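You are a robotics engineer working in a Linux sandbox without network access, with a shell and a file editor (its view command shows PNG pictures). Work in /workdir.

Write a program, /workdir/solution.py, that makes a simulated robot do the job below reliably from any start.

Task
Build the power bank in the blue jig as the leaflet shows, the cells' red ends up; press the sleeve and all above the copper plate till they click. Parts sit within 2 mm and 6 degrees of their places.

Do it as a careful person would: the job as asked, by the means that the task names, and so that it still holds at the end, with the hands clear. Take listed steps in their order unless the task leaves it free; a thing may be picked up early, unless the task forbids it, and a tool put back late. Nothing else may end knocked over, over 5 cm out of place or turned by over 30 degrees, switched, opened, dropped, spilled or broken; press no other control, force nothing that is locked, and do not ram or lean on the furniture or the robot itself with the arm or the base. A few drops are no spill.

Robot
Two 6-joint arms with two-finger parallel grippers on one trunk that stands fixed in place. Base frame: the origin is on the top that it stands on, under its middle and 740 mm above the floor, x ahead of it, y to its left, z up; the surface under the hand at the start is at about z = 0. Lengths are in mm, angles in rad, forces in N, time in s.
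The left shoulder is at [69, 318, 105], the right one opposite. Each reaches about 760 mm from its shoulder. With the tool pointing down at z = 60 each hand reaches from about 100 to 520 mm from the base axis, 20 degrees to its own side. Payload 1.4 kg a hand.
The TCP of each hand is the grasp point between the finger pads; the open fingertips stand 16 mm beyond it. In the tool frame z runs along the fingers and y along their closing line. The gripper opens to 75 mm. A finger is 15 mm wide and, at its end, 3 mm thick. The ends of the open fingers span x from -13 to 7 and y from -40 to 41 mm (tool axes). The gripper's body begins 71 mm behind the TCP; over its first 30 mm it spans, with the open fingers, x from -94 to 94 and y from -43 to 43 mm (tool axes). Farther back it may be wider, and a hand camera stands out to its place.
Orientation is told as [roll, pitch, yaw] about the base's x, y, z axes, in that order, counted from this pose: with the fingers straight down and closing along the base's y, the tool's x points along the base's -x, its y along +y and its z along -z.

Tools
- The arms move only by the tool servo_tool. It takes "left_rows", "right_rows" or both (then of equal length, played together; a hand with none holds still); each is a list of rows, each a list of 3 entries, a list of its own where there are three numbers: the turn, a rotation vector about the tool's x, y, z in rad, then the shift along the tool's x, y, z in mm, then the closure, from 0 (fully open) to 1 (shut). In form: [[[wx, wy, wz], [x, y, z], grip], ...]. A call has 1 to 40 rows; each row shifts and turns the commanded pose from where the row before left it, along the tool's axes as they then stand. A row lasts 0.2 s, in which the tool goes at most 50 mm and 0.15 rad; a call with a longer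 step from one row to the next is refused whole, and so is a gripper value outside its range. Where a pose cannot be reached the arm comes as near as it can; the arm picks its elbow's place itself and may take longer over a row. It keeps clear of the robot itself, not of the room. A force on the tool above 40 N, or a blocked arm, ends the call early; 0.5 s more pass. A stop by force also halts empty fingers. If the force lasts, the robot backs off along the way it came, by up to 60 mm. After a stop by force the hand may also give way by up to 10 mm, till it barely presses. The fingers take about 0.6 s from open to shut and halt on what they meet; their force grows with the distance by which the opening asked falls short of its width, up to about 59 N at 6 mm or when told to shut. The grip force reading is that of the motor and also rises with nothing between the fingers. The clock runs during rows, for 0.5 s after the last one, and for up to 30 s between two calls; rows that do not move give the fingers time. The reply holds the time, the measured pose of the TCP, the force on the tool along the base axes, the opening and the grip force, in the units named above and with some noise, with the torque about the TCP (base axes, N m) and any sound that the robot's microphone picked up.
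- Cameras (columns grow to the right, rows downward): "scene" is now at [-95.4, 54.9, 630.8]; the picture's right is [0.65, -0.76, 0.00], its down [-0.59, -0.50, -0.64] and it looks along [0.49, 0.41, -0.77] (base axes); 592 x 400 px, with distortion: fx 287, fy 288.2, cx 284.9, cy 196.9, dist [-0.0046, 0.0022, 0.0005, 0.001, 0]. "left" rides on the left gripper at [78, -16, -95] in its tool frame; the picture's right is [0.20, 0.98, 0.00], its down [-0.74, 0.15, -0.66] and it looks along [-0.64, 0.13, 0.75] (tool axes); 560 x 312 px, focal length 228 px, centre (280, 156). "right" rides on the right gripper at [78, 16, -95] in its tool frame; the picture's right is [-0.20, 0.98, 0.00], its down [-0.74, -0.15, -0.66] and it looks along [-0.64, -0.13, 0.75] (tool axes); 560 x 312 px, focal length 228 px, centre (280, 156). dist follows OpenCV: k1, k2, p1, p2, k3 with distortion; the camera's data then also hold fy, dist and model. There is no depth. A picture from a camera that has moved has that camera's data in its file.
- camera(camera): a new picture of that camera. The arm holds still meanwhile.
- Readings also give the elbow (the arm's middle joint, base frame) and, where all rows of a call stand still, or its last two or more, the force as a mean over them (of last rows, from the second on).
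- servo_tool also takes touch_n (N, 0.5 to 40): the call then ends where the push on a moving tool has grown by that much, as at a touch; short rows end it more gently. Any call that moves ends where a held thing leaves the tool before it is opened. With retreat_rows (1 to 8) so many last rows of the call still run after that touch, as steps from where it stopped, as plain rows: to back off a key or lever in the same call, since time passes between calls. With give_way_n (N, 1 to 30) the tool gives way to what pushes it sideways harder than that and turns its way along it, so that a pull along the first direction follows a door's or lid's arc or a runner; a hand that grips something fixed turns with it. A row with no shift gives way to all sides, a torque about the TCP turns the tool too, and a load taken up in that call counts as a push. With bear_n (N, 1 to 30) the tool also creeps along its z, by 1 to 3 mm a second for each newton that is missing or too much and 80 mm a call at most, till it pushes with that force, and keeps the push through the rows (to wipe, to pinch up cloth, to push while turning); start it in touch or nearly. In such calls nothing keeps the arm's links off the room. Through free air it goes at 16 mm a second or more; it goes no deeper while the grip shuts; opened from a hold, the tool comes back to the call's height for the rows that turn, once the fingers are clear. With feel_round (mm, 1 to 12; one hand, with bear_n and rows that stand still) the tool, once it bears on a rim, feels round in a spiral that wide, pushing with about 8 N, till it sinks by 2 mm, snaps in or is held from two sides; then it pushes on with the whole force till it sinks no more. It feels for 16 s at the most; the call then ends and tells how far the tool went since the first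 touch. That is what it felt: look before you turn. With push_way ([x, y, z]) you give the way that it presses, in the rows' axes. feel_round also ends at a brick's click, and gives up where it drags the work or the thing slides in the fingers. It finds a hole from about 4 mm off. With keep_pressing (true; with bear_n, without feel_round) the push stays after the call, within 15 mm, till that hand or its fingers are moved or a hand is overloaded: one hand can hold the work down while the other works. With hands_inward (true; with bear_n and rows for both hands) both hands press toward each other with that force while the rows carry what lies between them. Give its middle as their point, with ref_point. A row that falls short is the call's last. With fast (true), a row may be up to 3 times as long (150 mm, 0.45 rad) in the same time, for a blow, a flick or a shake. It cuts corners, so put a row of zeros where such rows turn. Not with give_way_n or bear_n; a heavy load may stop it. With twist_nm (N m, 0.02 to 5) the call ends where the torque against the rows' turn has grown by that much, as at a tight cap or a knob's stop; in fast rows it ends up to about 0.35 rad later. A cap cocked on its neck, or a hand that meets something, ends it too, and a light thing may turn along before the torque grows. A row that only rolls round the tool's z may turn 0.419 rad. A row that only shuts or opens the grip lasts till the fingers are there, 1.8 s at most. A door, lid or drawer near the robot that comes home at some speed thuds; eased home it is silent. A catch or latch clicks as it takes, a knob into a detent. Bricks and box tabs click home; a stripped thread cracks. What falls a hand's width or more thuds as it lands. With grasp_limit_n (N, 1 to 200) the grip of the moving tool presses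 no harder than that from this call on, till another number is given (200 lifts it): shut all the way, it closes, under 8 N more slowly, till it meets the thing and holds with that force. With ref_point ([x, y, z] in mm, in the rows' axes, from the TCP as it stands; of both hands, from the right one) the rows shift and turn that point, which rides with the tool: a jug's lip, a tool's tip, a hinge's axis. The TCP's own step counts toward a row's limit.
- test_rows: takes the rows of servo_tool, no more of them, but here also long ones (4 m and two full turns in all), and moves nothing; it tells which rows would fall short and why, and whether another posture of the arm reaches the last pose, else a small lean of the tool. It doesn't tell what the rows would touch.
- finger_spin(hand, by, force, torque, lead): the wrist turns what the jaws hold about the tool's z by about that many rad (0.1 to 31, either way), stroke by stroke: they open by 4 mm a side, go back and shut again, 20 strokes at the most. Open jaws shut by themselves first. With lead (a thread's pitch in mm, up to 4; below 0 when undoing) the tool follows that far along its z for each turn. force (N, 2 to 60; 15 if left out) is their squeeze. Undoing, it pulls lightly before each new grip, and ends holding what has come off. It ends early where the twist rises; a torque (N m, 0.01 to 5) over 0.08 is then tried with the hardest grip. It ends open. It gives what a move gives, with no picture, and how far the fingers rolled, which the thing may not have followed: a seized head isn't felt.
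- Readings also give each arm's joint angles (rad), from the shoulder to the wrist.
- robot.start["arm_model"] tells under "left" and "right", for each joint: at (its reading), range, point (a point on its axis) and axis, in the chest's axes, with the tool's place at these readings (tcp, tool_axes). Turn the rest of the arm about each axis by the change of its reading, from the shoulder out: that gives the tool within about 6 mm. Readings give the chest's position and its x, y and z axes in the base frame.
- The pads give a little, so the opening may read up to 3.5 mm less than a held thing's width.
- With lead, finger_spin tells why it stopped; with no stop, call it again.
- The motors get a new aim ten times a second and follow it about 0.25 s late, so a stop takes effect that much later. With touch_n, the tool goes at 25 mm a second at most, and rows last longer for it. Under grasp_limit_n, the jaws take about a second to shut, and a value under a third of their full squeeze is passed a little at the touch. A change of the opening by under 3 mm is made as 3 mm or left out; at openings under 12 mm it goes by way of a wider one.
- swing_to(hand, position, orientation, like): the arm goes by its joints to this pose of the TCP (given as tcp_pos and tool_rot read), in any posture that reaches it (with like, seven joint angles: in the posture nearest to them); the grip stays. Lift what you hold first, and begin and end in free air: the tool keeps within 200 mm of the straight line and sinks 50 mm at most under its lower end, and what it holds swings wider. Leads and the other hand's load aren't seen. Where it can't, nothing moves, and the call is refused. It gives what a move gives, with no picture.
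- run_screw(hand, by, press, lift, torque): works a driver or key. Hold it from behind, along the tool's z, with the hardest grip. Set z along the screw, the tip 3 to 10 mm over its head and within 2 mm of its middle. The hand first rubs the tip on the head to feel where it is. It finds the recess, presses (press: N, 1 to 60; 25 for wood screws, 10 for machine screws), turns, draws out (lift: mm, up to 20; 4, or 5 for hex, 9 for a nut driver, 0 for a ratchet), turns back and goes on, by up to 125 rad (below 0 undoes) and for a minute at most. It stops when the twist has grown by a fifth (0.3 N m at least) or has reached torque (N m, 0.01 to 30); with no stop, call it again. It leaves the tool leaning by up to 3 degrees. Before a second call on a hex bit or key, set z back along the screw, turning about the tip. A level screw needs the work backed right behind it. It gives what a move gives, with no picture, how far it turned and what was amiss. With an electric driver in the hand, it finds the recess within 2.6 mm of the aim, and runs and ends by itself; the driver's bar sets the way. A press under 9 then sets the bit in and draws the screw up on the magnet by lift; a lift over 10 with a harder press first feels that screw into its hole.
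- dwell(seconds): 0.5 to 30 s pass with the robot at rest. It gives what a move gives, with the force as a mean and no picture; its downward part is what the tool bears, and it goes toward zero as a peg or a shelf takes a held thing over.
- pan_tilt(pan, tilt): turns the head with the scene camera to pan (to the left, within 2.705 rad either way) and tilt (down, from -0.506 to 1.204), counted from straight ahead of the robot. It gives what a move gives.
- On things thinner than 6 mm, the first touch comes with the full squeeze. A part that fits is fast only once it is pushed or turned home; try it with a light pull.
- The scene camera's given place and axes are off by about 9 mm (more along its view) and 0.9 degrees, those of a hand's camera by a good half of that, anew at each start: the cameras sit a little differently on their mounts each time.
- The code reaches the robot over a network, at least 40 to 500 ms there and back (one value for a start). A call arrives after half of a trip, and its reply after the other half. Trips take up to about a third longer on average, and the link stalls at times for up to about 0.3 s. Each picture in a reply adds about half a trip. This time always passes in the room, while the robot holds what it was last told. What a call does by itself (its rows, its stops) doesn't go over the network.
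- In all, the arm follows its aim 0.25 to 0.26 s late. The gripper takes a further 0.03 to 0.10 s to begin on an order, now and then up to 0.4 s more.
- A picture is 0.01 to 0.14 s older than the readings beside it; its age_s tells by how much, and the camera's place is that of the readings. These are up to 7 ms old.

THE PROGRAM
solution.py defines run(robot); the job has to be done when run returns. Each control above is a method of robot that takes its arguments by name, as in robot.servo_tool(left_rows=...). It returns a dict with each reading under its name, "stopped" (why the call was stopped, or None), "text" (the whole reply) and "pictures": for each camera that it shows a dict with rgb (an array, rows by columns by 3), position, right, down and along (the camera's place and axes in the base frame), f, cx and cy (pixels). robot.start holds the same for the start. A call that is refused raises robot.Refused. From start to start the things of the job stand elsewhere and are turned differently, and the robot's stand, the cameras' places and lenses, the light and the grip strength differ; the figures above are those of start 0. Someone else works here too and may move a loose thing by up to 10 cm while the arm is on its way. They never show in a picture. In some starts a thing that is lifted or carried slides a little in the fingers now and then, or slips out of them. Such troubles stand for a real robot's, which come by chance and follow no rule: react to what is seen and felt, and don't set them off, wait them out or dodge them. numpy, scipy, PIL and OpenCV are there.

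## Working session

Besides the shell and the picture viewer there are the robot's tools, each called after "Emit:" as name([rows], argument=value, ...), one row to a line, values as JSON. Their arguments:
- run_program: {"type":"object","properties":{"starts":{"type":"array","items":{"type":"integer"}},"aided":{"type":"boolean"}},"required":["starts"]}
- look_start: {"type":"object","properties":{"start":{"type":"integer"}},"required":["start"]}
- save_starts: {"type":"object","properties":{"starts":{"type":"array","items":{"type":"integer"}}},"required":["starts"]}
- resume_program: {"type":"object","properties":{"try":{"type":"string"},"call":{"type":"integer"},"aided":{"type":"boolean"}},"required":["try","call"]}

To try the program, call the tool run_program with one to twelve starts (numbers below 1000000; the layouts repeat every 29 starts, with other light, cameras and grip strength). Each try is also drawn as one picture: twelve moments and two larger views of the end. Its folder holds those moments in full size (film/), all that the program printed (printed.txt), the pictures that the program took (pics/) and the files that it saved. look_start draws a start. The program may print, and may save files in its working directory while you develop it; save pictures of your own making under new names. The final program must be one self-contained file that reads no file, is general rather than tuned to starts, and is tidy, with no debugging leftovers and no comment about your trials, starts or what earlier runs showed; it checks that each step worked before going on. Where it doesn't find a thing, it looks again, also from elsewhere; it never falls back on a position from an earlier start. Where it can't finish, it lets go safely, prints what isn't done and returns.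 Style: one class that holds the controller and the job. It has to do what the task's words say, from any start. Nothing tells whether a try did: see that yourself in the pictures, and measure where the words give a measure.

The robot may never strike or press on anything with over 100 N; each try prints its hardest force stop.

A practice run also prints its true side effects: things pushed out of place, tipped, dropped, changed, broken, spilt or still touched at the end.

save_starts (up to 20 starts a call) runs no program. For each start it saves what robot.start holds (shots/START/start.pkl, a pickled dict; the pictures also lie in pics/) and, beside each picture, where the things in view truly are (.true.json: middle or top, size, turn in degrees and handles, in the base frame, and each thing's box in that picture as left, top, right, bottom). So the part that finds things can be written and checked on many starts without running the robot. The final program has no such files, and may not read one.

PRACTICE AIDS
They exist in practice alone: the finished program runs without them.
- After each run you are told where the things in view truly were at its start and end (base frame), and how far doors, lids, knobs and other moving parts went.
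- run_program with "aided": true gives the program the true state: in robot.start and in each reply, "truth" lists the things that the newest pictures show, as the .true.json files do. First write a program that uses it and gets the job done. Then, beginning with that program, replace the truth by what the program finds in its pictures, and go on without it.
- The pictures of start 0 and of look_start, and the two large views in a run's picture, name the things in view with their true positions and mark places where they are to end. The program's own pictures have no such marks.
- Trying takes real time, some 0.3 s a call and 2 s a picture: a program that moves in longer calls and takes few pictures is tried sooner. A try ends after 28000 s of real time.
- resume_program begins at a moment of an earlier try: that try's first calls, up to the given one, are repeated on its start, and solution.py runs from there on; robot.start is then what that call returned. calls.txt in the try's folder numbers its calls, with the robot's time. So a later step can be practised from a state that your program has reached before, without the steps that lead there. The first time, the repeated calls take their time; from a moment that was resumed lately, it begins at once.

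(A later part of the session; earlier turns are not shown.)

```bash
cd /workdir && cat src/10_arms.py src/20_vision.py
```

```text
    # ------------------------------------------------------------------ arms

    @staticmethod
    def chain(arm, joints):
        """Where an arm's joints are, their axes, and the pose of its tool."""
        side = SIDE[arm.name]
        place, axes, points, ways = np.array([60.0, -300 * side, 105]), np.eye(3), [], []
        for angle, axis, link in zip(joints - (0, 0, 0, 0, np.pi / 2, 0),
                                     (side * Z, Y, Y, Y, side * X, side * Z), LINKS):
            points.append(place)
            ways.append(axes @ axis)
            axes = axes @ turn(axis * angle)
            place = place + axes @ link
        return np.array(points), np.array(ways), pose(place, axes)

    @staticmethod
    def joints_for(arm, tool):
        """The joint angles that put an ideal arm's tool at a pose; None if it is too far."""
        side = SIDE[arm.name]
        wrist = tool[:3, 3] - tool[:3, :3] @ LINKS[5] - (60, -300 * side, 105)
        heading = np.arctan2(wrist[1], wrist[0])
        axes = turn(-Z * heading) @ tool[:3, :3]
        pitch = np.arctan2(axes[0, 2], axes[2, 2]) % (2 * np.pi)
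        out, up = norm(wrist[:2]) - 20 - 74 * np.sin(pitch), wrist[2] - 74 * np.cos(pitch)
        upper, fore = norm(LINKS[1:3])
        cosine = (out ** 2 + up ** 2 - upper ** 2 - fore ** 2) / (2 * upper * fore)
        if abs(cosine) > 1:
            return None
        bend = np.arccos(cosine)
        shoulder = np.arctan2(out, up) - np.arctan2(fore * np.sin(bend), upper + fore * cosine)
        elbow = bend + np.arctan2(60, 245)
        return np.array([side * heading, shoulder, elbow, pitch - shoulder - elbow,
                         np.pi / 2 - side * np.arcsin(axes[1, 2]), side * np.arctan2(axes[1, 0], axes[1, 1])])

    def loads(self, arm, joints):
        """The levers, in dm, with which the hand's weight pulls on the second to fifth joint."""
        points, ways, tool = self.chain(arm, joints)
        return (np.cross(carry(tool, (-19, 0, -100)) - points, -Z) * ways).sum(1)[1:5] / 100

    def errors_at(self, arm, joints):
        return arm.errors[:6] + np.r_[0, arm.errors[6:10] * self.loads(arm, joints), 0]

    def true_chain(self, arm, joints):
        """The joints' places and axes and the tool's pose as they truly are at these readings."""
        points, ways, tool = self.chain(arm, joints + self.errors_at(arm, joints))
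        return points + arm.errors[10:13], ways, pose(arm.errors[10:13]) @ tool

    def tool_at(self, arm, joints):
        return self.true_chain(arm, joints)[2]

    def reach(self, arm, tool, margin=0.05):
        """The readings at which the tool truly has this pose; None beyond the joints' range."""
        true = self.joints_for(arm, pose(-arm.errors[10:13]) @ tool)
        if true is None or (true < JOINT_LOW).any() or (true > JOINT_HIGH).any():
            return None
        joints = true - self.errors_at(arm, true - arm.errors[:6])
        return joints if min((joints - JOINT_LOW).min(), (JOINT_HIGH - joints).min()) > margin else None

    @staticmethod
    def mount_of(arm):
        return nudge(arm.mount, arm.errors[13:])

    def place_view(self, view):
        """Gives a hand camera's view its pose by what is now known of the arm's errors."""
        arm = self.arms[view.camera]
        view.tool = self.tool_at(arm, view.joints)
        view.pose = view.tool @ self.mount_of(arm)

    def levers(self, arm, joints, origin):
        """The twist about an origin that each of the arm's errors gives to what its camera sees."""
        points, ways, tool = self.true_chain(arm, joints)
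        by_joint = np.c_[ways, np.cross(ways, origin - points)]
        axes, eye = tool[:3, :3].T, carry(tool, self.mount_of(arm)[:3, 3])
        return np.vstack([by_joint, by_joint[1:5] * self.loads(arm, joints)[:, None], np.eye(6)[3:],
                          np.c_[axes, np.cross(axes, origin - eye)], np.c_[np.zeros((3, 3)), axes]]).T

    def play_in(self, arm, joints, origin):
        """The covariance of what no calibration explains, as a twist about an origin."""
        levers = self.levers(arm, joints, origin)[:, :6] * JOINT_PLAY
        return levers @ levers.T + spread(0.1, 0.1, 0.3, 0.3)

    def doubt_in(self, view, thing):
        """The covariance of the twist from where a view should show a thing to where it does."""
        arm, origin = self.arms[view.camera], thing.pose[:3, 3]
        slopes, columns = self.levers(arm, view.joints, origin), arm.slot + np.arange(ERRORS)
        if thing.slot:
            slopes, columns = np.c_[slopes, -np.eye(6)[:, 2:]], np.r_[columns, thing.slot + np.arange(4)]
        own = spread(thing.wobble, 0.3, 0.3, 0.1) if thing.slot or thing.free < 1 else spread(thing.wobble, 5 + 4 * thing.wobble, 10 if thing.built else 2.5, thing.loft)
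        return slopes @ self.doubt[np.ix_(columns, columns)] @ slopes.T + self.play_in(arm, view.joints, origin) + own

    def note(self, view, thing, found):
        """Keeps a fit of a thing at rest, or with None of the fingers, for the calibration."""
        doubt = np.linalg.inv(found.weight + np.linalg.inv(spread(30, 100, 100, 100)))
        doubt += spread(max(thing.wobble, 0.2), 0.2, 0.2, 0.2) if thing else spread(0.3, 0.3, 0.3, 0.5)
        if not view.seen:
            self.sightings.append(Record(arm=self.arms[view.camera], joints=view.joints, seen=view.seen))
        view.seen.append(Record(thing=thing, local=inverse(view.pose) @ found.pose, weight=np.linalg.inv(doubt),
                                trust=1.0))

    def equations(self, sighting):
        """One picture's share of the normal equations, with the arm's play in it taken out."""
        arm = sighting.arm
        tool = self.tool_at(arm, sighting.joints)
        camera, levers = tool @ self.mount_of(arm), self.levers(arm, sighting.joints, tool[:3, 3])
        count = len(sighting.seen)
        slopes, misses = np.zeros((count, 6, 6 + ERRORS + 4 * count)), np.zeros((count, 6))
        columns = list(arm.slot + np.arange(ERRORS))
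        for index, seen in enumerate(sighting.seen):
            place, shift = camera @ seen.local, np.eye(6)
            shift[3:, :3] = np.cross(place[:3, 3] - tool[:3, 3], np.eye(3))
            if seen.thing:
                slopes[index, :, :6 + ERRORS] = np.c_[shift, shift @ levers]
                slopes[index, 2:, 6 + ERRORS + 4 * index:][:, :4] = -np.eye(4)
            else:
                slopes[index, :, ERRORS:6 + ERRORS] = shift @ levers[:, -6:]
            misses[index] = gap(place, seen.thing.pose if seen.thing else tool)
            columns += list((seen.thing.slot if seen.thing else 0) + np.arange(4))
        weights = np.array([seen.weight for seen in sighting.seen])
        weighed = slopes.transpose(0, 2, 1) @ weights * np.array([seen.trust for seen in sighting.seen])[:, None, None]
        normal, pull = (weighed @ slopes).sum(0), (weighed @ misses[..., None]).sum(0)[:, 0]
        play = np.linalg.inv(normal[:6, :6] + np.linalg.inv(self.play_in(arm, sighting.joints, tool[:3, 3])))
        for seen, rest, weight in zip(sighting.seen, misses - slopes[..., :6] @ play @ pull[:6], weights):
            seen.misfit = rest @ weight @ rest
        return (np.array(columns), normal[6:, 6:] - normal[6:, :6] @ play @ normal[:6, 6:],
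                pull[6:] - normal[6:, :6] @ play @ pull[:6])

    def calibrate(self, rounds=2):
        """Finds the arms' errors and the things' places that best explain all sightings."""
        for sighting in self.sightings:
            sighting.seen[:] = [seen for seen in sighting.seen if not seen.thing or seen.thing.proof >= 0]
        self.sightings = [sighting for sighting in self.sightings if sighting.seen]
        all_seen = [seen for sighting in self.sightings for seen in sighting.seen]
        things = list({seen.thing.number: seen.thing for seen in all_seen if seen.thing}.values())
        for thing in self.things:
            thing.slot = None
        for index, thing in enumerate(things):
            thing.slot = 2 * ERRORS + 4 * index
        prior = np.r_[ERROR_SPREAD, ERROR_SPREAD, np.ravel([(thing.free / 100, thing.free, thing.free, thing.loft) for thing in things])] ** -2.0
        back = inverse(self.jig.pose)
        for number in range(rounds):
            normal = np.diag(prior)
            pull = prior * np.r_[np.ravel([ERROR_MEAN - arm.errors for arm in self.arms.values()]),
                                 np.ravel([(0, 0, 0, thing.level - thing.pose[2, 3]) for thing in things])]
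            for columns, own_normal, own_pull in map(self.equations, self.sightings):
                np.add.at(normal, np.ix_(columns, columns), own_normal)
                np.add.at(pull, columns, own_pull)
            self.doubt = np.linalg.inv(normal)
            step = self.doubt @ pull
            for arm in self.arms.values():
                arm.errors = arm.errors + step[arm.slot:][:ERRORS]
            for thing in things:
                thing.pose = nudge(thing.pose, np.r_[0, 0, step[thing.slot:][:4]])
            for seen in all_seen if number else []:
                seen.trust = 1 / (1 + seen.misfit / 15)
        for thing in self.stack[1:]:
            thing.pose = self.jig.pose @ back @ thing.pose

    # ------------------------------------------------------------------ models

    @staticmethod
    def rim_of(layer):
        """The corners of a layer's outline, counter-clockwise."""
        radius = min(layer.corner, layer.length / 2, layer.width / 2)
        half = np.array([layer.length, layer.width]) / 2 - radius
        steps = int(np.clip(radius * 2, 4, 12)) if radius else 0
        points = []
        for quarter, signs in enumerate(((1, 1), (-1, 1), (-1, -1), (1, -1))):
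            angles = (quarter + np.linspace(0, 1, steps + 1)) * np.pi / 2
            points += list(half * signs + radius * np.c_[np.cos(angles), np.sin(angles)])
        points = np.array(points) + (layer.x, layer.y)
        return points[norm(points - np.roll(points, 1, 0)) > 1e-6]

    def model_of(self, layers):
        """A shape's height map, for sight lines and clearances, and samples of its edges."""
        half = np.max([[abs(k.x) + k.length / 2, abs(k.y) + k.width / 2] for k in layers], 0) + 1
        heights = np.full(np.ceil(half[::-1] * 2 * GRID).astype(int), -1.0, np.float32)
        paints, rims, posts = np.full(heights.shape, 99, np.uint8), [], []
        for index, layer in enumerate(layers):
            points = self.rim_of(layer)
            polygon, colour = [np.int32(((points + half) * GRID - 0.5) * 16)], list(COLOURS).index(layer.colour)
            level = layer.high if layer.kind != "hole" else layer.low or -1
            if layer.kind != "mark" and level > heights[int((layer.y + half[1]) * GRID), int((layer.x + half[0]) * GRID)] or layer.kind == "hole":
                cv2.fillPoly(heights, polygon, level, shift=4)
            cv2.fillPoly(paints, polygon, 99 if layer.kind == "hole" and layer.length < 60 or level < 0 else colour, shift=4)
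            sides = np.roll(points, -1, 0) - points
            normals = unit(sides[:, ::-1] * (1, -1)) * (-1 if layer.kind == "hole" else 1)
            along = np.r_[0, np.cumsum(norm(sides))]
            count = int(max(12, along[-1] / SPACING))
            marks = (np.arange(count) + 0.5) * along[-1] / count
            side = np.searchsorted(along, marks) - 1
            places = points[side] + unit(sides[side]) * (marks - along[side])[:, None]
            outline = layer.kind != "hole" and (index == 0 or layer.colour != layers[0].colour)
            outline = outline and layer.colour not in ("steel", "wood")
            tags = [layer.low, layer.high, colour, outline, index]
            rims.append(np.c_[places, normals[side], np.tile(tags, (count, 1))])
            if layer.kind == "solid" and layer.high - layer.low > 3:
                posts.append(np.c_[points, normals, np.tile(tags, (len(points), 1)),
                                   np.roll(normals, 1, 0)])
        top, spots = max(k.high for k in layers), []
        for colour in np.setdiff1d(paints, 99):
            cells = np.argwhere(cv2.erode(np.uint8(paints == colour), np.ones((11, 11))))
            cells = cells[self.chance.permutation(len(cells))[:len(cells) // 400 + 16]]
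            spots.append(np.c_[(cells[:, ::-1] + 0.5) / GRID - half, heights[tuple(cells.T)], np.full(len(cells), colour)])
        return Record(half=half, top=top, heights=heights, inner=cv2.erode(heights, np.ones((4, 4))),
                      rims=np.vstack(rims), posts=np.vstack(posts or [np.zeros((0, 11))]),
                      spots=np.vstack(spots), radius=norm(half - 1), fair=0.2 + 0.9 / norm(half - 1), boxes=self.boxes_of(layers), skin=self.skin_of(layers[0], top))

    def skin_of(self, layer, top):
        """Points on the hull of a shape, for its clearance while it is carried."""
        corners = self.rim_of(layer)
        sides = zip(corners, np.roll(corners, -1, 0))
        rim = np.vstack([np.linspace(a, b, int(norm(b - a) / 8) + 1, endpoint=False) for a, b in sides])
        rim = rim[::2] if layer.length < 30 else rim
        return np.vstack([np.c_[rim, np.full(len(rim), z)] for z in np.linspace(layer.low, top, int(top / 25) + 2)])

    @staticmethod
    def height_at(model, heights, points):
        cells = ((points[..., :2] + model.half) * GRID).astype(int)
        return heights[np.clip(cells[..., 1], 0, heights.shape[0] - 1),
                       np.clip(cells[..., 0], 0, heights.shape[1] - 1)]

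    def hides(self, name, place, eye, points):
        """Which of the points the shape hides from the eye."""
        model, back = self.models[name], inverse(place)
        start = carry(back, points)
        ray = unit(carry(back, eye) - start) + 1e-9
        limits = (np.array([np.r_[-model.half, 0], np.r_[model.half, model.top]])[:, None] - start) / ray
        near = np.maximum(limits.min(0).max(1), 1.0)
        far = np.minimum(limits.max(0).min(1), norm(eye - points))
        hidden = far > near
        if hidden.any():
            near, far = near[hidden, None], far[hidden, None]
            steps = near + (far - near) * np.linspace(0, 1, int((far - near).max() / 1.2) + 2)
            path = start[hidden, None] + steps[..., None] * ray[hidden, None]
            below = path[..., 2] < self.height_at(model, model.inner, path) - 0.2
            hidden[hidden] = (below & (path[..., 2] > 0.2)).any(1)
        return hidden

    @staticmethod
    def finger_corners(opening):
        """The corners of both fingers' sections: front inner, front outer, back outer, back inner."""
        corners = FINGER[:, [[1, 3, 0], [1, 4, 0], [2, 4, 0], [2, 3, 0]]] + Y * opening / 2
        return np.array([corners, corners * (1, -1, 1)])

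    def finger_edges(self, opening):
        """Edge rows of the open fingers' outline, in the tool frame."""
        rows = []
        for corners in self.finger_corners(opening):
            line = corners[[2, 1, 0, 0, 0, 1, 2], [1, 1, 1, 0, 3, 3, 3]]
< truncated lines 250-284 >
...- post[9:11], 0]
            inward -= unit(np.r_[eye[:2] - post[:2], 0]) * (inward[:2] @ unit(eye[:2] - post[:2]))
            levels = post[4] + (post[5] - post[4]) * (np.arange(count) + 0.5) / count
            rows.append(np.c_[np.tile(post[:2], (count, 1)), levels,
                              np.tile(np.r_[Z, inward, post[6:9]], (count, 1))])
        return np.vstack(rows)

    # ------------------------------------------------------------------ pictures

    def view_of(self, camera, picture):
        rgb, f = np.asarray(picture["rgb"]), picture["f"]
        centre = np.array([picture["cx"], picture["cy"]]) - 0.5
        if "dist" in picture:
            lens = np.array([[f, 0, centre[0]], [0, picture["fy"], centre[1]], [0, 0, 1]])
            even = np.array([[f, 0, centre[0]], [0, f, centre[1]], [0, 0, 1]])
            rgb = cv2.undistort(rgb, lens, np.array(picture["dist"], float), None, even)
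        image = cv2.GaussianBlur(rgb.astype(np.float32), (0, 0), 0.5)
        logs = np.log(cv2.GaussianBlur(image, (0, 0), 0.5) + 10)
        tones = np.dstack([logs[..., 0] - logs[..., 1], logs[..., 2] - logs[..., 1], logs.mean(2)])
        sample = tones[::3, ::3].reshape(-1, 3)
        casts = self.casts.setdefault(camera, [])
        wood = np.array([0.16, -0.29, 4.75])
        for _ in range(4):
            near = sample[(norm(sample[:, :2] - wood[:2]) < 0.11) & (sample[:, 2] > 3.9)]
            wood = np.median(near, 0) if len(near) > 300 else wood
        casts.append(wood)
        tones -= np.median(casts, 0) - (0.16, -0.29, 0)
        tones = np.dstack([tones, cv2.GaussianBlur(tones[..., 0] + tones[..., 1], (0, 0), 1.0)])
        left, _, right = np.linalg.svd(np.c_[picture["right"], picture["down"], picture["along"]])
        told = pose(picture["position"], left @ right)
        return Record(camera=camera, image=image, tones=tones, f=f, centre=centre, told=told,
                      pose=told, free=np.ones(rgb.shape[:2], np.uint8), maps={}, seen=[], denied=[])

    def mask_fingers(self, view, margin=3):
        view.free[:] = 1
        rail = np.array(list(itertools.product((-30, 12), (-62, 62), (-60, -70))))
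        pieces = [corners[k:k + 2].reshape(-1, 3) for corners in self.finger_corners(view.opening)
                  for k in range(len(FINGER) - 2)]
        for piece in pieces + [rail]:
            cv2.fillConvexPoly(view.free, cv2.convexHull(np.int32(
                np.rint(self.project(view, carry(view.tool, piece))))), 0)
        view.free = cv2.erode(view.free, np.ones((2 * margin + 1,) * 2))

    @staticmethod
    def project(view, points):
        local = (points - view.pose[:3, 3]) @ view.pose[:3, :3]
        return view.centre + view.f * local[..., :2] / np.maximum(local[..., 2:], 5)

    @staticmethod
    def unproject(view, pixel, height):
        ray = view.pose[:3, :3] @ np.r_[(np.asarray(pixel) - view.centre) / view.f, 1]
        return view.pose[:3, 3] + ray * (height - view.pose[2, 3]) / min(ray[2], -0.02)

    @staticmethod
    def lookup(image, pixels, *first):
        cells = np.rint(pixels).astype(int)
        return image[(*first, np.clip(cells[..., 1], 0, image.shape[len(first)] - 1),
                      np.clip(cells[..., 0], 0, image.shape[len(first) + 1] - 1))]

    @staticmethod
    def likeness(tones, colour):
        """How well tones match a colour (a name or an array of indices), from 0 to 1."""
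        ranges = COLOUR_TABLE[list(COLOURS).index(colour) if isinstance(colour, str) else colour]
        like = 1
        for index, soft in enumerate((0.08, 0.08, 0.25, 0.05)):
            tone, low, high = tones[..., index], ranges[..., index, 0], ranges[..., index, 1]
            like = np.minimum(like, 1 - np.maximum(low - tone, tone - high) / soft)
        return np.maximum(like, 0)

    def colour_map(self, view, colour):
        if colour not in view.maps:
            tones = view.tones
            if colour == "glint":
                light = np.uint8(np.clip(tones[::2, ::2, 2] * 80 + 128, 0, 255))
                round_about = cv2.resize(cv2.medianBlur(light, 21), view.free.shape[::-1]) / 80 - 1.6
                tones = tones - round_about[..., None] * (0, 0, 1, 0)
            view.maps[colour] = np.float32(self.likeness(tones, colour))
        return view.maps[colour]

    @staticmethod
    def edge_maps(view):
        """Edge strength in eight directions, widened by a pixel."""
        if "edges" not in view.maps:
            across, down = (cv2.Sobel(view.image, -1, *order) / 8 for order in ((1, 0), (0, 1)))
            light, maps = view.image.mean(2) + 30, []
            for angle in np.arange(8) * np.pi / 8:
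                normal = norm(across * np.cos(angle) + down * np.sin(angle))
                tangent = norm(down * np.cos(angle) - across * np.sin(angle))
                strength = np.float32(np.maximum(normal - tangent, 0) / light) ** 2
                strength = cv2.dilate(strength / (strength + EDGE ** 2), np.ones((3, 3)))
                maps.append(cv2.GaussianBlur(strength, (0, 0), 0.7))
            view.maps["edges"] = np.uint8(np.array(maps) * 255)
        return view.maps["edges"]

    def before(self, view, parts, place, others, reach):
        """Those of the other shapes that may hide some of a group from a view."""
        def ball(name, where):
            model = self.models[name]
            return carry(where, Z * model.top / 2) - view.pose[:3, 3], np.hypot(model.radius, model.top / 2)

        def hiding(ray, radius, target, size):
            along = np.clip(ray @ target / (target @ target), 0, 1)
            return norm(ray - along * target) < radius + along * (size + reach)

        targets = [ball(name, place @ offset) for name, offset in parts]
        return [other for other in others if any(hiding(*ball(*other), *target) for target in targets)]

    def seen_edges(self, view, parts, place, others=()):
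        """The edge samples of a rigid group that the view shows, with their pixels and normals."""
        placed = [(name, place @ offset) for name, offset in parts]
        rows = np.vstack([self.edges_of(name, where, view) for name, where in placed])
        total = len(rows)
        for name, where in placed + list(others):
            if name in self.models:
                rows = rows[~self.hides(name, where, view.pose[:3, 3], rows[:, :3])]
                total = len(rows) if any(where is own for _, own in placed) else total
        pixels = self.project(view, rows[:, :3])
        along = self.project(view, rows[:, :3] + 0.1 * rows[:, 3:6]) - pixels
        normals = unit(along[:, ::-1] * (1, -1))
        inward = ((self.project(view, rows[:, :3] + 0.1 * rows[:, 6:9]) - pixels) * normals).sum(1)
        normals[inward > 0] *= -1
        shown = ((pixels > 2) & (pixels < np.array(view.free.shape[::-1]) - 3)).all(1)
        shown &= self.lookup(view.free, pixels) > 0
        return Record(rows=rows[shown], pixels=pixels[shown], normals=normals[shown],
                      share=shown.sum() / max(total, 1))

    def edge_offers(self, view, seen, reach):
        """Offsets along each sample's normal at which the picture has an edge, and their merit."""
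        steps = np.arange(-reach - 2, reach + 2.1, 0.5)
        path = np.float32(seen.pixels[:, None] + steps[:, None] * seen.normals[:, None])
        tangent = np.float32(seen.normals[:, None, ::-1] * (1, -1))
        profile = sum(cv2.remap(view.image, path + shift * tangent, None, cv2.INTER_LINEAR,
                                borderMode=cv2.BORDER_REPLICATE) for shift in (-1, 0, 1)) / 3
        slope = norm(profile[:, 2:] - profile[:, :-2])
        before, peak, after = slope[:, 2:-4], slope[:, 3:-3], slope[:, 4:-2]
        offsets = steps[4:-4] + 0.25 * (before - after) / np.minimum(before - 2 * peak + after, -1e-6)
        strength = (peak / (profile[:, 4:-4].mean(2) + 30)) ** 2
        tones = cv2.remap(view.tones, path, None, cv2.INTER_LINEAR, borderMode=cv2.BORDER_REPLICATE)
        like = self.likeness(tones, seen.rows[:, 9].astype(int)[:, None])
        inside = np.maximum(like[:, :-8], like[:, 1:-7])
        merit = strength / (strength + EDGE ** 2) * (0.1 + 0.9 * inside)
        merit *= np.where(seen.rows[:, 10:11] > 0, 1 - 0.6 * like[:, 8:], 0.7)
        return offsets, merit * ((peak > before) & (peak >= after))

    @staticmethod
    def slopes(view, seen, origin):
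        """How far each sample moves along its normal, in pixels, for a twist about the origin."""
        local = (seen.rows[:, :3] - view.pose[:3, 3]) @ view.pose[:3, :3]
        push = np.c_[seen.normals, -(seen.normals * local[:, :2]).sum(1) / local[:, 2]]
        push = (push * view.f / local[:, 2:]) @ view.pose[:3, :3].T
        return np.c_[np.cross(seen.rows[:, :3] - origin, push), push]

    def fit(self, view, parts, start, doubt, others=(), first=None, widths=(2.0, 1.0, 0.6)):
        """Fits a rigid group's edges to the view, from a pose with the covariance `doubt`."""
        place = start if first is None else first
        prior = np.diag(np.r_[np.zeros(6), BLEED ** -2])
        prior[:6, :6] = np.linalg.inv(doubt)
        found = Record(pose=place, doubt=doubt, weight=np.zeros((6, 6)), score=0.0, share=0.0, count=0)
        for width in widths:
            seen = self.seen_edges(view, parts, place, others)
            if len(seen.rows) < 6:
                return found
            offsets, merit = self.edge_offers(view, seen, np.ceil(2 * width + 1))
            slopes, shift = np.c_[self.slopes(view, seen, place[:3, 3]), seen.rows[:, 10]], np.zeros(7)
            noise = 0.35 ** 2 * max(1.0, len(slopes) / 30)
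            for _ in range(4):
                pull = merit * np.exp(-0.5 * ((offsets - (slopes @ shift)[:, None]) / width) ** 2)
                best = np.arange(len(pull)), pull.argmax(1)
                weight = slopes.T * pull[best] @ slopes / noise
                shift = np.linalg.solve(weight + prior, slopes.T @ (pull[best] * offsets[best]) / noise
                                        + prior[:, :6] @ gap(place, start))
            place = nudge(place, shift[:6])
        weight = weight[:6, :6] - np.outer(weight[6, :6], weight[6, :6]) / (weight[6, 6] + prior[6, 6])
        return Record(pose=place, doubt=np.linalg.inv(weight + prior[:6, :6]), weight=weight, share=seen.share,
                      score=pull[best].sum() / np.where(seen.rows[:, 10] > 0, 1, 0.7).sum(),
                      count=len(slopes), seen=seen, pull=pull[best], miss=offsets[best] - slopes @ shift)

    def search(self, view, parts, start, reach, swing, others=(), axes=np.eye(3)):
        """The best few poses, with their scores, within `reach` along two axes and `swing` round the third."""
        step = 2.4 * norm(start[:3, 3] - view.pose[:3, 3]) / view.f
        radius = max(self.models[name].radius if name in self.models else 50 for name, _ in parts)
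        line = np.arange(-np.ceil(reach / step), np.ceil(reach / step) + 1) * step
        shifts = np.array(list(itertools.product(line, line))) @ axes[:, :2].T
        count = int(np.ceil(swing * radius / (1.5 * step)))
        edges, found = self.edge_maps(view), []
        for angle in np.linspace(-swing, swing, 2 * count + 1):
            place = nudge(start, np.r_[axes[:, 2] * angle, 0, 0, 0])
            seen = self.seen_edges(view, parts, place, others)
            if len(seen.rows) < 6:
                continue
            some = np.unique(np.linspace(0, len(seen.rows) - 1, 130).astype(int))
            rows, normals = seen.rows[some], seen.normals[some]
            pixels = self.project(view, rows[:, :3] + shifts[:, None])
            way = np.rint(np.arctan2(normals[:, 1], normals[:, 0]) * 8 / np.pi).astype(int) % 8
            merit = self.lookup(edges, pixels, way) / 255
            for index in np.unique(rows[:, 9]).astype(int):
                own, like = rows[:, 9] == index, self.colour_map(view, list(COLOURS)[index])
                inside, outside = (self.lookup(like, pixels[:, own] + k * normals[own]) for k in (-2.0, 2.5))
                merit[:, own] *= (0.1 + 0.9 * inside) * np.where(rows[own, 10] > 0, 1 - 0.6 * outside, 0.7)
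            scores = np.where(self.lookup(view.free, pixels) > 0, merit, 0.2).mean(1)
            found += [(scores[k], nudge(place, np.r_[0, 0, 0, shifts[k]])) for k in np.argsort(-scores)[:6]]
        best = []
        for score, place in sorted(found, key=lambda entry: -entry[0]):
            apart = (gap(place, other) * np.r_[[radius] * 3, 1, 1, 1] for _, other in best)
            if all(norm(twist) > 2.5 * step for twist in apart):
                best.append((score, place))
                if len(best) == 3:
                    break
        return best

    def fill(self, view, name, place, others=()):
        """How well the faces of a shape show their colours, from 0 to 1."""
        model, eye = self.models[name], carry(inverse(place), view.pose[:3, 3])
        scale = view.f / norm(eye)
        walls = model.rims[(model.rims[:, 8] == 0) & (model.rims[:, 6] != list(COLOURS).index("steel"))][::1 + int(model.radius / 20)]
        facing = (unit(eye - np.c_[walls[:, :2], walls[:, 5]])[:, :2] * walls[:, 2:4]).sum(1)
        walls = walls[(facing > 0.3) & (facing * (walls[:, 5] - walls[:, 4]) * scale > 4)]
        spots = np.vstack([np.c_[walls[:, :2], walls[:, 4:6] @ (1 - k, k), walls[:, 6]] for k in (0.4, 0.7)]
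                          + [model.spots] * int(unit(eye - Z * model.top)[2] > 0.3))
        points = carry(place, spots[:, :3])
        pixels = self.project(view, points)
        shown = (self.lookup(view.free, pixels) > 0) & ((pixels > 0) & (pixels < view.free.shape[::-1])).all(1)
        for other, where in [(name, place)] + list(others):
            shown[shown] = ~self.hides(other, where, view.pose[:3, 3], points[shown])
        colours = spots[shown, 3].astype(int)
        like = self.likeness(self.lookup(view.tones, pixels[shown]), colours)
        each = [like[colours == colour].mean() for colour in np.unique(colours) if (colours == colour).sum() > 5]
        return like.mean() * (0.4 + 0.6 * min(1.0, min(each) / 0.5)) if each else 0.8

    def grade(self, view, parts, found, others=()):
        """Gives a fit its quality, from its edges and from the colours of its first part."""
        found.fill = self.fill(view, parts[0][0], found.pose @ parts[0][1], others)
        found.quality = found.score * found.fill ** 1.5 * min(1.0, found.count / 15)
        return found

    def locate(self, view, parts, start, doubt, reach, swing, others=()):
        """Searches round a pose and fits the most promising places; gives the best fit."""
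        others = self.before(view, parts, start, others, reach)
        fits = [self.grade(view, parts, self.fit(view, parts, start, doubt, others, first), others)
                for _, first in self.search(view, parts, start, reach, swing, others) or [(0, start)]]
        return max(fits, key=lambda found: found.quality)
```

```bash
cd /workdir && cat src/30_motion.py src/45_plan.py
```

```text
    # ------------------------------------------------------------------ room

    @staticmethod
    def boxes_of(layers):
        """A shape as boxes: pose, half sizes, corner radius. A wide hollow leaves four walls."""
        hollow = [k for k in layers if k.kind == "hole" and k.length > 60 and k.low > 0]
        solids = [k for k in layers if k.kind == "solid"]
        for hole in hollow:
            body = solids.pop(0)
            end, side = (body.length - hole.length) / 2, (body.width - hole.width) / 2
            solids += [block("", end, body.width, 0, body.high, x) for x, _ in mirrored((body.length - end) / 2, 0)]
            solids += [block("", body.length, side, 0, body.high, 0, y) for _, y in mirrored(0, (body.width - side) / 2)]
        return [(pose((k.x, k.y, (k.low + k.high) / 2)), np.array([k.length, k.width, k.high - k.low]) / 2, k.corner)
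                for k in solids]

    @staticmethod
    def rod(start, end, radius):
        along = unit(end - start)
        across = unit(np.cross(along, (0.1, 0.9, 0.4)))
        place = pose((start + end) / 2, np.c_[across, np.cross(along, across), along])
        return place, np.array([radius, radius, norm(end - start) / 2 + radius]), radius

    def body_of(self, arm):
        """Boxes round an arm while it is parked."""
        points, _, tool = self.true_chain(arm, PARK)
        return [self.rod(points[k], points[k + 1], 48) for k in (1, 2, 3)] + [
            (tool @ pose((-20, 0, -135)), np.array([75, 75, 75]), 20),
            (tool @ pose((75, 0, -100)), np.array([25, 35, 25]), 0),
            (tool @ pose((-25, 0, -25)), np.array([35, 55, 42]), 0)]

    def fixtures(self, arm):
        """Boxes for the mast, the arms' posts, the other arm, the wall and the leaflets."""
        boxes = [(pose((0, 0, 350)), (35, 35, 350), 35), (pose((0, 0, 8)), (55, 55, 14), 55)] + self.walls
        for other in self.arms.values():
            boxes += [(pose(other.base + Z * 22), (38, 38, 22), 38), (pose(other.base + Z * 100), (52, 52, 58), 45)]
            boxes += [] if other is arm else self.body_of(other)
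        return boxes

    @staticmethod
    def boxes(boxes):
        places, halves, corners = (np.array(column, float) for column in zip(*boxes))
        return Record(backs=np.linalg.inv(places), halves=halves, corners=corners)

    def obstacles(self, arm, skip=()):
        """All that an arm has to keep off, but for the table, as arrays for `distances`."""
        return self.boxes(self.fixtures(arm) + [(thing.pose @ place, half, corner) for thing in self.things if thing not in skip
                                                for place, half, corner in self.models[thing.name].boxes])

    @staticmethod
    def measure(boxes, points, chosen=slice(None)):
        """The signed distance of each point (columns) from each box (rows)."""
        backs, corners = boxes.backs[chosen], boxes.corners[chosen, None]
        beyond = np.abs(points @ backs[:, :3, :3].transpose(0, 2, 1) + backs[:, None, :3, 3]) - boxes.halves[chosen, None]
        long, wide, high = beyond[..., 0] + corners, beyond[..., 1] + corners, beyond[..., 2]
        side = np.hypot(np.maximum(long, 0), np.maximum(wide, 0)) + np.minimum(np.maximum(long, wide), 0) - corners
        return np.hypot(np.maximum(side, 0), np.maximum(high, 0)) + np.minimum(np.maximum(side, high), 0)

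    def distances(self, boxes, balls):
        """How near the balls (rows of centre and radius) come to each box that is in their range."""
        near = (self.measure(boxes, balls[::12, :3]) - balls[::12, 3]).min(1) < 70
        return np.r_[(self.measure(boxes, balls[:, :3], near) - balls[:, 3]).min(1, initial=99), 99]

    @staticmethod
    def finger_points():
        """Points on one finger's skin, densest at the tip."""
        points = []
        for level in (17, 14, 10, 5, 0, -5, -11, -18, -27, -36, HEEL[1], -58, -69):
            front, back, inner, outer = (np.interp(1 - level, -FINGER[:, 0], FINGER[:, k]) for k in range(1, 5))
            back = HEEL[0] if level <= HEEL[1] else back
            count = int((front - back) / (3.5 + (17 - level) / 7)) + 2
            points += [(x, y, level) for x in np.linspace(front, back, count) for y in (inner, outer)]
        return np.array(points)

    def balls_of(self, arm, joints, opening, load=None):
        """Balls that cover the forearm, the hand and its load, which is a name and a pose in the tool."""
        points, _, tool = self.true_chain(arm, joints)
        finger = self.skin + Y * opening / 2
        local = [finger, finger * (1, -1, 1)] + ([carry(load[1], self.models[load[0]].skin)] if load else [])
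        fine = carry(tool, np.vstack(local))
        links = np.linspace(points[2], points[3], 6)
        axis = unit(np.cross(np.cross(points[3] - points[2], points[4] - points[3]), points[4] - points[3]))
        return np.vstack([np.c_[links, np.full(6, 45)], np.c_[points[4] + np.outer((-1, 0, 1), axis) * 45, [38] * 3],
                          np.c_[carry(tool, PALM[:, :3]), PALM[:, 3]], np.c_[fine, np.zeros(len(fine))]])

    def room(self, arm, joints, boxes, floor=0.0):
        """The clearance of an arm, with its fingers and load as they are, at other readings."""
        balls = self.balls_of(arm, joints, arm.opening, arm.held)
        return min(self.distances(boxes, balls).min(), (balls[:, 2] - balls[:, 3]).min() - floor)

    def slop(self, arm):
        """How far the fingertips may be from where the calibration puts them."""
        levers = self.levers(arm, arm.joints, self.tool_at(arm, arm.joints)[:3, 3])[3:, :13]
        return 2 * np.trace(levers @ self.doubt[arm.slot:, arm.slot:][:13, :13] @ levers.T) ** 0.5

    def lifted(self, arm, tool, height):
        """The tool's pose higher up, leaning out as far as it must; None if there is no such pose."""
        outward = (tool[:3, 3] - arm.base) * (1, 1, 0)
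        lean, shift = (0.04, -1.5) if norm(outward) > 190 else (0.025, 2.5)
        leaned = (nudge(raised(tool, height), k * np.r_[np.cross(unit(outward), Z) * lean, shift * unit(outward)]) for k in range(8))
        return next((place for place in leaned if self.reach(arm, place, 0.01) is not None), None)

    def lowest(self, arm, joints):
        balls = self.balls_of(arm, joints, arm.opening, arm.held)
        return (balls[:, 2] - balls[:, 3]).min()

    def climb(self, arm, joints, height):
        """Readings that raise the hand till all of it and of its load is above a height, as far as it can."""
        path, tool = [joints], self.tool_at(arm, joints)
        while (missing := height - self.lowest(arm, path[-1])) >= 1 and len(path) < 25:
            tool = self.lifted(arm, tool, min(missing, 12))
            if tool is None:
                break
            path.append(self.reach(arm, tool, 0.01))
        return path

    @staticmethod
    def line(start, end):
        """Readings evenly spaced from one posture to another, the first left out."""
        count = int(np.abs((end - start) * (1, 1, 0.8, 0.6, 0.5, 0.5)).max() / 0.015) + 1
        return list(np.linspace(start, end, count + 1)[1:])

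    def thin(self, arm, path, step):
        """As few readings of a path as keep each row under a step; the first is left out."""
        tools = [self.chain(arm, joints)[2] for joints in path]
        kept, last = [], tools[0]
        for joints, tool, following in zip(path[1:], tools[1:], tools[2:]):
            twist = gap(last, following)
            if max(norm(twist[:3]) * 320, norm(twist[3:])) > step:
                kept, last = kept + [joints], tool
        return kept + path[1:][-1:]

    def route(self, arm, goal):
        """A free path to a posture: up, across above all loose things and down. None if there is none."""
        boxes, slop = self.obstacles(arm), min(self.slop(arm), 30)

        def free(path, margin, floor=-50.0):
            return all(self.room(arm, joints, boxes, floor) > margin for joints in path)

        for height in CRUISE + slop + np.array([12, 45, 80]):
            ends = [self.climb(arm, joints, height) for joints in (arm.joints, goal)]
            if not all(free(end[1:], min(self.room(arm, end[0], boxes), 5) - 2) for end in ends):
                continue
            start, end = ends[0][-1], ends[1][-1]
            margin = min(6 + slop, *(self.room(arm, joints, boxes, CRUISE) - 1 for joints in (start, end)))
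            for attempt in range(25):
                via = (start + end) / 2 + attempt ** 0.5 * self.chance.normal(0, 0.07, 6) * (1, 1, 1, 1, 1, 2)
                via = np.clip(via, JOINT_LOW + 0.03, JOINT_HIGH - 0.03)
                across = self.line(start, via) + self.line(via, end)
                if free(across[::-2], margin, CRUISE):
                    up, down = self.thin(arm, ends[0], 26), self.thin(arm, ends[1][::-1], 26)
                    return up + up[-1:] + self.thin(arm, [start] + across, 42) + [end][:len(down)] + down
        return None

    # ------------------------------------------------------------------ motion

    def read(self, reply):
        self.clicks += any(sound in str(reply.get("heard")) for sound in ("snap", "click"))
        for name, arm in self.arms.items():
            axes = Rotation.from_euler("xyz", reply[f"{name}_tool_rot"]).as_matrix() @ DOWN
            arm.told = pose(reply[f"{name}_tcp_pos"], axes)
            arm.joints, arm.opening = self.joints_for(arm, arm.told), reply[f"{name}_opening"]

    def servo(self, arm, orders, **options):
        """Commands a series of poses; False if they were cut short.

        Rows count to 0.1 mm, so each makes up for the last one's rounding."""
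        rows = []
        for order in orders:
            twist = gap(arm.order, order)
            for left in range(int(max(norm(twist[:3]) / 0.148, norm(twist[3:]) / 49)) + 1, 0, -1):
                spin, shift = gap(arm.order, order).reshape(2, 3) @ arm.order[:3, :3] / left
                rows.append([spin.round(4).tolist(), shift.round(1).tolist(), arm.grip])
                arm.order = arm.order @ pose(rows[-1][1], turn(rows[-1][0]))
        for first in range(0, len(rows), 40):
            reply = self.robot.servo_tool(**{f"{arm.name}_rows": rows[first:first + 40]}, **options)
            self.read(reply)
            if reply["stopped"] or any("out of reach" in key for key in reply):
                self.lose_track(arm)
                return False
        return True

    @staticmethod
    def lose_track(arm):
        """Takes the readings for the commanded pose, which is no longer known."""
        arm.order, arm.goal, arm.slack, arm.tracked, arm.trust = arm.told, arm.joints, np.zeros(6), False, 1.0

    def regain_track(self, arm):
        """Makes the commanded pose known again by naming one outright; the hand must be in free air."""
        place = arm.told[:3, 3].round(1)
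        angles = Rotation.from_matrix(arm.told[:3, :3] @ DOWN).as_euler("xyz").round(3)
        try:
            reply = self.robot.swing_to(hand=arm.name, position=place.tolist(), orientation=angles.tolist(),
                                        like=np.insert(arm.joints, 2, 0).tolist())
        except self.robot.Refused:
            return
        self.read(reply)
        self.lose_track(arm)
        if not reply["stopped"]:
            arm.order, arm.tracked = pose(place, Rotation.from_euler("xyz", angles).as_matrix() @ DOWN), True
            arm.goal, arm.sag, arm.trust = self.joints_for(arm, arm.order), np.zeros(6), 0.5

    def follow(self, arm, path, free=True, **options):
        """Plays a path of readings, with commands that lead them by the joints' friction and sag.

        The sag is learnt from paths that end in free air. Returns whether it ran to its end."""
        arm.trust = 0.5 if np.abs(path[-1] - arm.goal).max() > 0.2 else max(0.2, arm.trust / (1 + arm.trust))
        orders = []
        for joints in path:
            arm.slack = np.clip(arm.slack + 2 * (joints - arm.goal), -FRICTION, FRICTION)
            arm.goal = joints
            orders.append(self.chain(arm, np.clip(joints + arm.slack + arm.sag, JOINT_LOW + 0.01, JOINT_HIGH - 0.01))[2])
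        if not self.servo(arm, orders, **options):
            return False
        arm.sag = arm.sag + free * arm.trust * np.clip(arm.goal - arm.joints, -0.02, 0.02)
        return True

    def glide(self, arm, tool, step=10.0, **options):
        """Takes the tool straight to a true pose; False if that is out of reach or it is stopped."""
        start = self.tool_at(arm, arm.goal)
        twist = gap(start, tool)
        count = int(max(norm(twist[:3]) * 150, norm(twist[3:])) / step) + 1
        path = [self.reach(arm, nudge(start, twist * k / count), 0.0) for k in range(1, count + 1)]
        return all(joints is not None for joints in path) and self.follow(arm, path, **options)

    def set_fingers(self, arm, opening, **options):
        arm.grip = float(np.clip(1 - opening / 75, 0, 1))
        return self.servo(arm, [arm.order], **options)

    def travel(self, arm, goal):
        """Takes the arm to a posture by a free path; False if there is none or it is stopped."""
        path = self.route(arm, goal)
        if path is None or not self.follow(arm, path):
            return False
        if not arm.tracked:
            self.regain_track(arm)
        return True

    def park(self, arm):
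        if np.abs(arm.joints - PARK).max() > 0.05 and not (arm.studied and self.travel(arm, PARK)):
            self.follow(arm, self.thin(arm, [arm.joints] + self.line(arm.joints, PARK), 42))
            self.regain_track(arm)


    # ------------------------------------------------------------------ planning

    @staticmethod
    def lying(thing):
        return thing.pose[2, 2] < 0.5

    def spins(self, name, place):
        """The poses in which a part is the same as in this one and a hand can close on it level."""
        turns = PARTS[name].turns or (24 if place[2, 2] > 0.97 else 2)
        spins = [place @ flat(0, 0, 0, 2 * np.pi * k / turns) for k in range(turns)]
        if name == "button" and place[2, 2] < 0.5:
            spins += [spin @ pose(Z * self.models[name].top, DOWN) for spin in spins]
        return spins

    @staticmethod
    def grasp(place, angle, width, cost):
        """The fingertips at a place on a part, closing along its y and tilted from its z about that line."""
        return Record(tool=place @ pose(axes=turn(Y * angle) @ DOWN) @ pose(-TIP), width=width, cost=cost)

    def upright_grasps(self, name):
        part = PARTS[name]
        holds = [(flat(0, 0, part.tip, np.pi / 2 * (name == "port cover")), part.width, 0)]
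        if name == "bottom cap":
            holds += [(flat(0, y, 2.5), 5, 12) for y in (-25.5, 25.5)]
        if part.turns == 1:
            holds += [(flat(0, 0, part.tip, np.pi), part.width, 0)]
        return [self.grasp(place @ pose(Z * 6 * abs(np.sin(angle))), angle, width, cost + more * (1 + (part.level > 0)))
                for place, width, cost in holds for tilt, more in {0: 0, 8: 0.5, 16: 2, 24: 5, 32: 10}.items()
                for angle in np.radians(sorted({-tilt, tilt}))]

    def lying_grasps(self, name, tilts):
        """Grasps of a round part whose x points up or down, at some tilts from its axis."""
        width, top = PARTS[name].width, self.models[name].top
        return [self.grasp(pose((np.sign(angle) * max(2 + 6 * abs(np.cos(angle)) - width / 2, -4), 0, 0.6 * top)), angle, width, cost)
                for tilt, cost in tilts.items() for angle in np.radians([-tilt, tilt])]

    def end_grasps(self, name):
        """Grasps of a lying round part by its ends."""
        width, top = PARTS[name].width, self.models[name].top
        return [self.grasp(pose((width / 2 - 2 - 6 * np.sin(abs(angle)), 0, top / 2), np.c_[-way * Y, way * Z, -X]), angle, top, 3 + 4 * abs(angle))
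                for way in (-1, 1) for angle in np.radians([0, -20, 20, 38])]

    def strain(self, arm, tool, rise):
        """What speaks against an arm's being at a pose and rising straight from it."""
        postures = [self.reach(arm, raised(tool, height), 0.03) for height in (-4, rise)]
        if postures[0] is None or postures[1] is None:
            return np.inf
        margins = np.minimum(postures - JOINT_LOW, JOINT_HIGH - postures).min(0)
        eye, wrist = carry(tool, [(78, 0, -95), -LINKS[5]]) - arm.base - Z * 105
        cramped = 0.3 * max(108 - norm(eye), 0) + 0.2 * max(215 - norm(wrist), 0)
        return cramped + 10 * np.maximum(0.25 - margins, 0).sum() + norm(tool[:3, 3] - arm.base) / 150 + abs(postures[0][5])

    def clearance(self, arm, tool, opening, boxes, heights):
        """The least room of the empty hand at some heights on its way up from a pose."""
        room = np.inf
        for step in np.diff(heights, prepend=0):
            tool = self.lifted(arm, tool, step)
            if tool is None or room < -7:
                return -99
            balls = self.balls_of(arm, self.reach(arm, tool, 0.0), opening)
            tips = balls[:, 3] + norm(balls[:, :3] - tool[:3, 3]) < 25
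            room = min(room, self.distances(boxes, balls).min(), (balls[:, 2] - balls[:, 3] + 5 * tips).min() - 2)
        return room

    def cheapest(self, arm, places, grasp, rise, weigh, limit):
        """The best of a part's poses for a grasp, by their cost, the arm's strain and a dearer weighing."""
        offers = [(cost + self.strain(arm, place @ grasp.tool, rise), place) for cost, place in places if cost < limit]
        best = Record(cost=np.inf)
        for cost, place in sorted(offers, key=lambda offer: offer[0])[:40]:
            if cost < min(best.cost, limit):
                more, opening = weigh(place @ grasp.tool)
                if cost + more < best.cost:
                    best = Record(cost=cost + more, place=place, opening=opening)
        return best

    def weigh_pick(self, arm, tool, width, boxes):
        """What speaks against bringing open fingers down round a width, and the best opening for it."""
        rooms = {}
        for opening in (min(width + extra, 75) for extra in (17, 11, 7)):
            rooms[opening] = self.clearance(arm, tool, opening, boxes, (2.5, 10, 25, 55, 85))
            if not -7 < rooms[opening] < (opening - width) / 2 - 3.5:
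                break
        opening = max(rooms, key=rooms.get)
        return (0.6 * max(6 - rooms[opening], 0) ** 2 if rooms[opening] > 1 else np.inf), opening

    def stop_over(self, arm, tool, width, boxes):
        """How far over a pose the hand has to stay for its fingers to be free of all that stands there."""
        heights = (height for height in np.r_[0:8:1.0, 8:25:2.0]
                   if self.clearance(arm, tool, width + 3, boxes, (height + 0.5,)) > 0.3)
        return next(heights, np.inf)

    def weigh_put(self, arm, tool, width, boxes, slack):
        """What speaks against letting go of a part at most `slack` over its place, and the opening for it."""
        height, opening = self.stop_over(arm, tool, width, boxes) if slack else 0, min(width + (7 if slack else 16), 75)
        heights = height + np.array([4, 15, 40] if slack else [0.5, 15, 50, 85])
        room = self.clearance(arm, tool, opening, boxes, heights) if height <= slack else -1
        return (0.3 * height + 0.4 * max(4 + 2 * (not slack) - room, 0) ** 2 if room > 0.5 else np.inf), opening

    def failed(self, arm, tool):
        """What speaks against a pose near which the arm has failed before."""
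        return sum(6 for name, other in self.failures if name == arm.name and norm(gap(tool, other) * (60, 60, 60, 1, 1, 1)) < 14)

    def plan(self, thing, grasps, targets, rise=15, slack=0.0):
        """The best arm, grasp and pair of poses to take a part to one of some targets, or None."""
        best, starts = Record(cost=PLAN_LIMIT), [(0, place) for place in self.spins(thing.name, thing.pose)]
        for arm in self.arms.values():
            boxes, without = self.obstacles(arm), self.obstacles(arm, [thing])
            for grasp in sorted(grasps, key=lambda grasp: grasp.cost):
                def weigh(tool, weighing, *more):
                    cost, opening = weighing(arm, tool, grasp.width, *more)
                    return cost + self.failed(arm, tool), opening

                cost = grasp.cost + (arm is not self.busy)
                pick = self.cheapest(arm, starts, grasp, 15, lambda tool: weigh(tool, self.weigh_pick, boxes), best.cost - cost - 1)
                put = self.cheapest(arm, targets, grasp, rise, lambda tool: weigh(tool, self.weigh_put, without, slack), best.cost - cost - pick.cost)
                if cost + pick.cost + put.cost < best.cost:
                    best = Record(cost=cost + pick.cost + put.cost, thing=thing, arm=arm, grasp=grasp, pick=pick, put=put)
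        return best if best.cost < PLAN_LIMIT else None

    def seat_of(self, name, hole=(0, 0, 0)):
        """Where a part belongs, whether or not the parts under it are there yet."""
        base = self.jig.pose if PARTS[name].on == "jig" else self.seat_of(PARTS[name].on)
        return base @ pose(np.add(PARTS[name].seat, hole))

    def stack_top(self):
        return max(thing.pose[2, 3] + self.models[thing.name].top for thing in self.stack)

    def plan_seating(self, thing, seat):
        """A plan that takes a part straight to its seat, or None."""
        if self.lying(thing):
            return None
        part = PARTS[thing.name]
        rise = max(self.stack_top() - seat[2, 3] if thing.name in ("cell", "sleeve") else 0, part.entry) + 10
        targets = [(0, place) for place in self.spins(thing.name, seat)]
        return self.plan(thing, self.upright_grasps(thing.name), targets, rise, max(part.entry - 1.5, 1))

    def free_spots(self, thing):
        """Some spots of bare table near the jig, well apart, each with what speaks against it."""
        boxes = self.boxes([(other.pose @ place, half, corner) for other in self.things if other is not thing
                            for place, half, corner in self.models[other.name].boxes] + self.fixtures(self.busy))
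        room = self.measure(boxes, self.table * (1, 1, 0.3)).min(0) - self.models[thing.name].radius
        away = self.table[:, :2] - self.jig.pose[:2, 3]
        costs = 0.15 * np.maximum(55 - room, 0) + norm(away) / 150 + 10 * self.interest
        spots = []
        for index in np.argsort(costs):
            point = self.table[index, :2]
            fair = room[index] > 14 and -250 < away[index, 1] < 400 and 110 < point[0] < self.jig.pose[0, 3] + 170
            if fair and len(spots) < 14 and all(norm(point - other) > 44 for _, other in spots):
                spots.append((costs[index], point))
        return spots

    def plan_standing(self, thing):
        """A plan that stands a part on a free spot from which one of the arms can seat it, or None."""
        name, part, lying = thing.name, PARTS[thing.name], self.lying(thing)
        if part.level and name != "port cover":
            return None
        seats = self.spins(name, self.seat_of(name))
        onward = [(arm, grasp.tool, grasp.cost + min(self.strain(arm, seat @ grasp.tool, part.entry + 10) for seat in seats))
                  for arm in self.arms.values() for grasp in self.upright_grasps(name) if grasp.cost < 5]
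        onward = sorted((way for way in onward if way[2] < np.inf), key=lambda way: way[2])[:6]
        leans = {0: 0, 10: 0.5, 17: 1.5, 24: 5} if lying and name != "cell" else {0: 0}
        targets = []
        for cost, point in self.free_spots(thing):
            yaws = np.arange(12) * np.pi / 6
            ways = [min((more + self.strain(arm, flat(*point, 0, yaw) @ tool, 15) for arm, tool, more in onward), default=np.inf) for yaw in yaws]
            for index, yaw in enumerate(yaws):
                way = min(ways[index::12] if part.turns == 1 else ways[index % 6::6] if part.turns else ways)
                targets += [(cost + way + more, self.tipped(name, (*point, 0), yaw, np.radians(lean)) @ flat(0, 0, 0, spin))
                            for lean, more in leans.items() for spin in ((0, np.pi) if lean else (0,))]
        return self.plan(thing, self.lying_grasps(name, RAISING) if lying else self.upright_grasps(name), targets)

    def plan_laying(self, thing):
        """A plan that lays a lying round part on a free spot where it is easier to raise, or None."""
        name, targets = thing.name, []
        if PARTS[name].turns or not self.lying(thing):
            return None
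        onward = self.lying_grasps(name, {62: 0})
        for (cost, point), yaw in itertools.product(self.free_spots(thing), np.arange(12) * np.pi / 6):
            spins = self.spins(name, self.tipped(name, (*point, 0), yaw))
            way = min(self.strain(arm, spin @ grasp.tool, 15) for arm in self.arms.values() for grasp in onward for spin in spins)
            targets += [(cost + way, spin) for spin in spins[:2]]
        return self.plan(thing, self.lying_grasps(name, {90: 0, 72: 1, 108: 1, 55: 3, 125: 3}) + self.end_grasps(name), targets)
```

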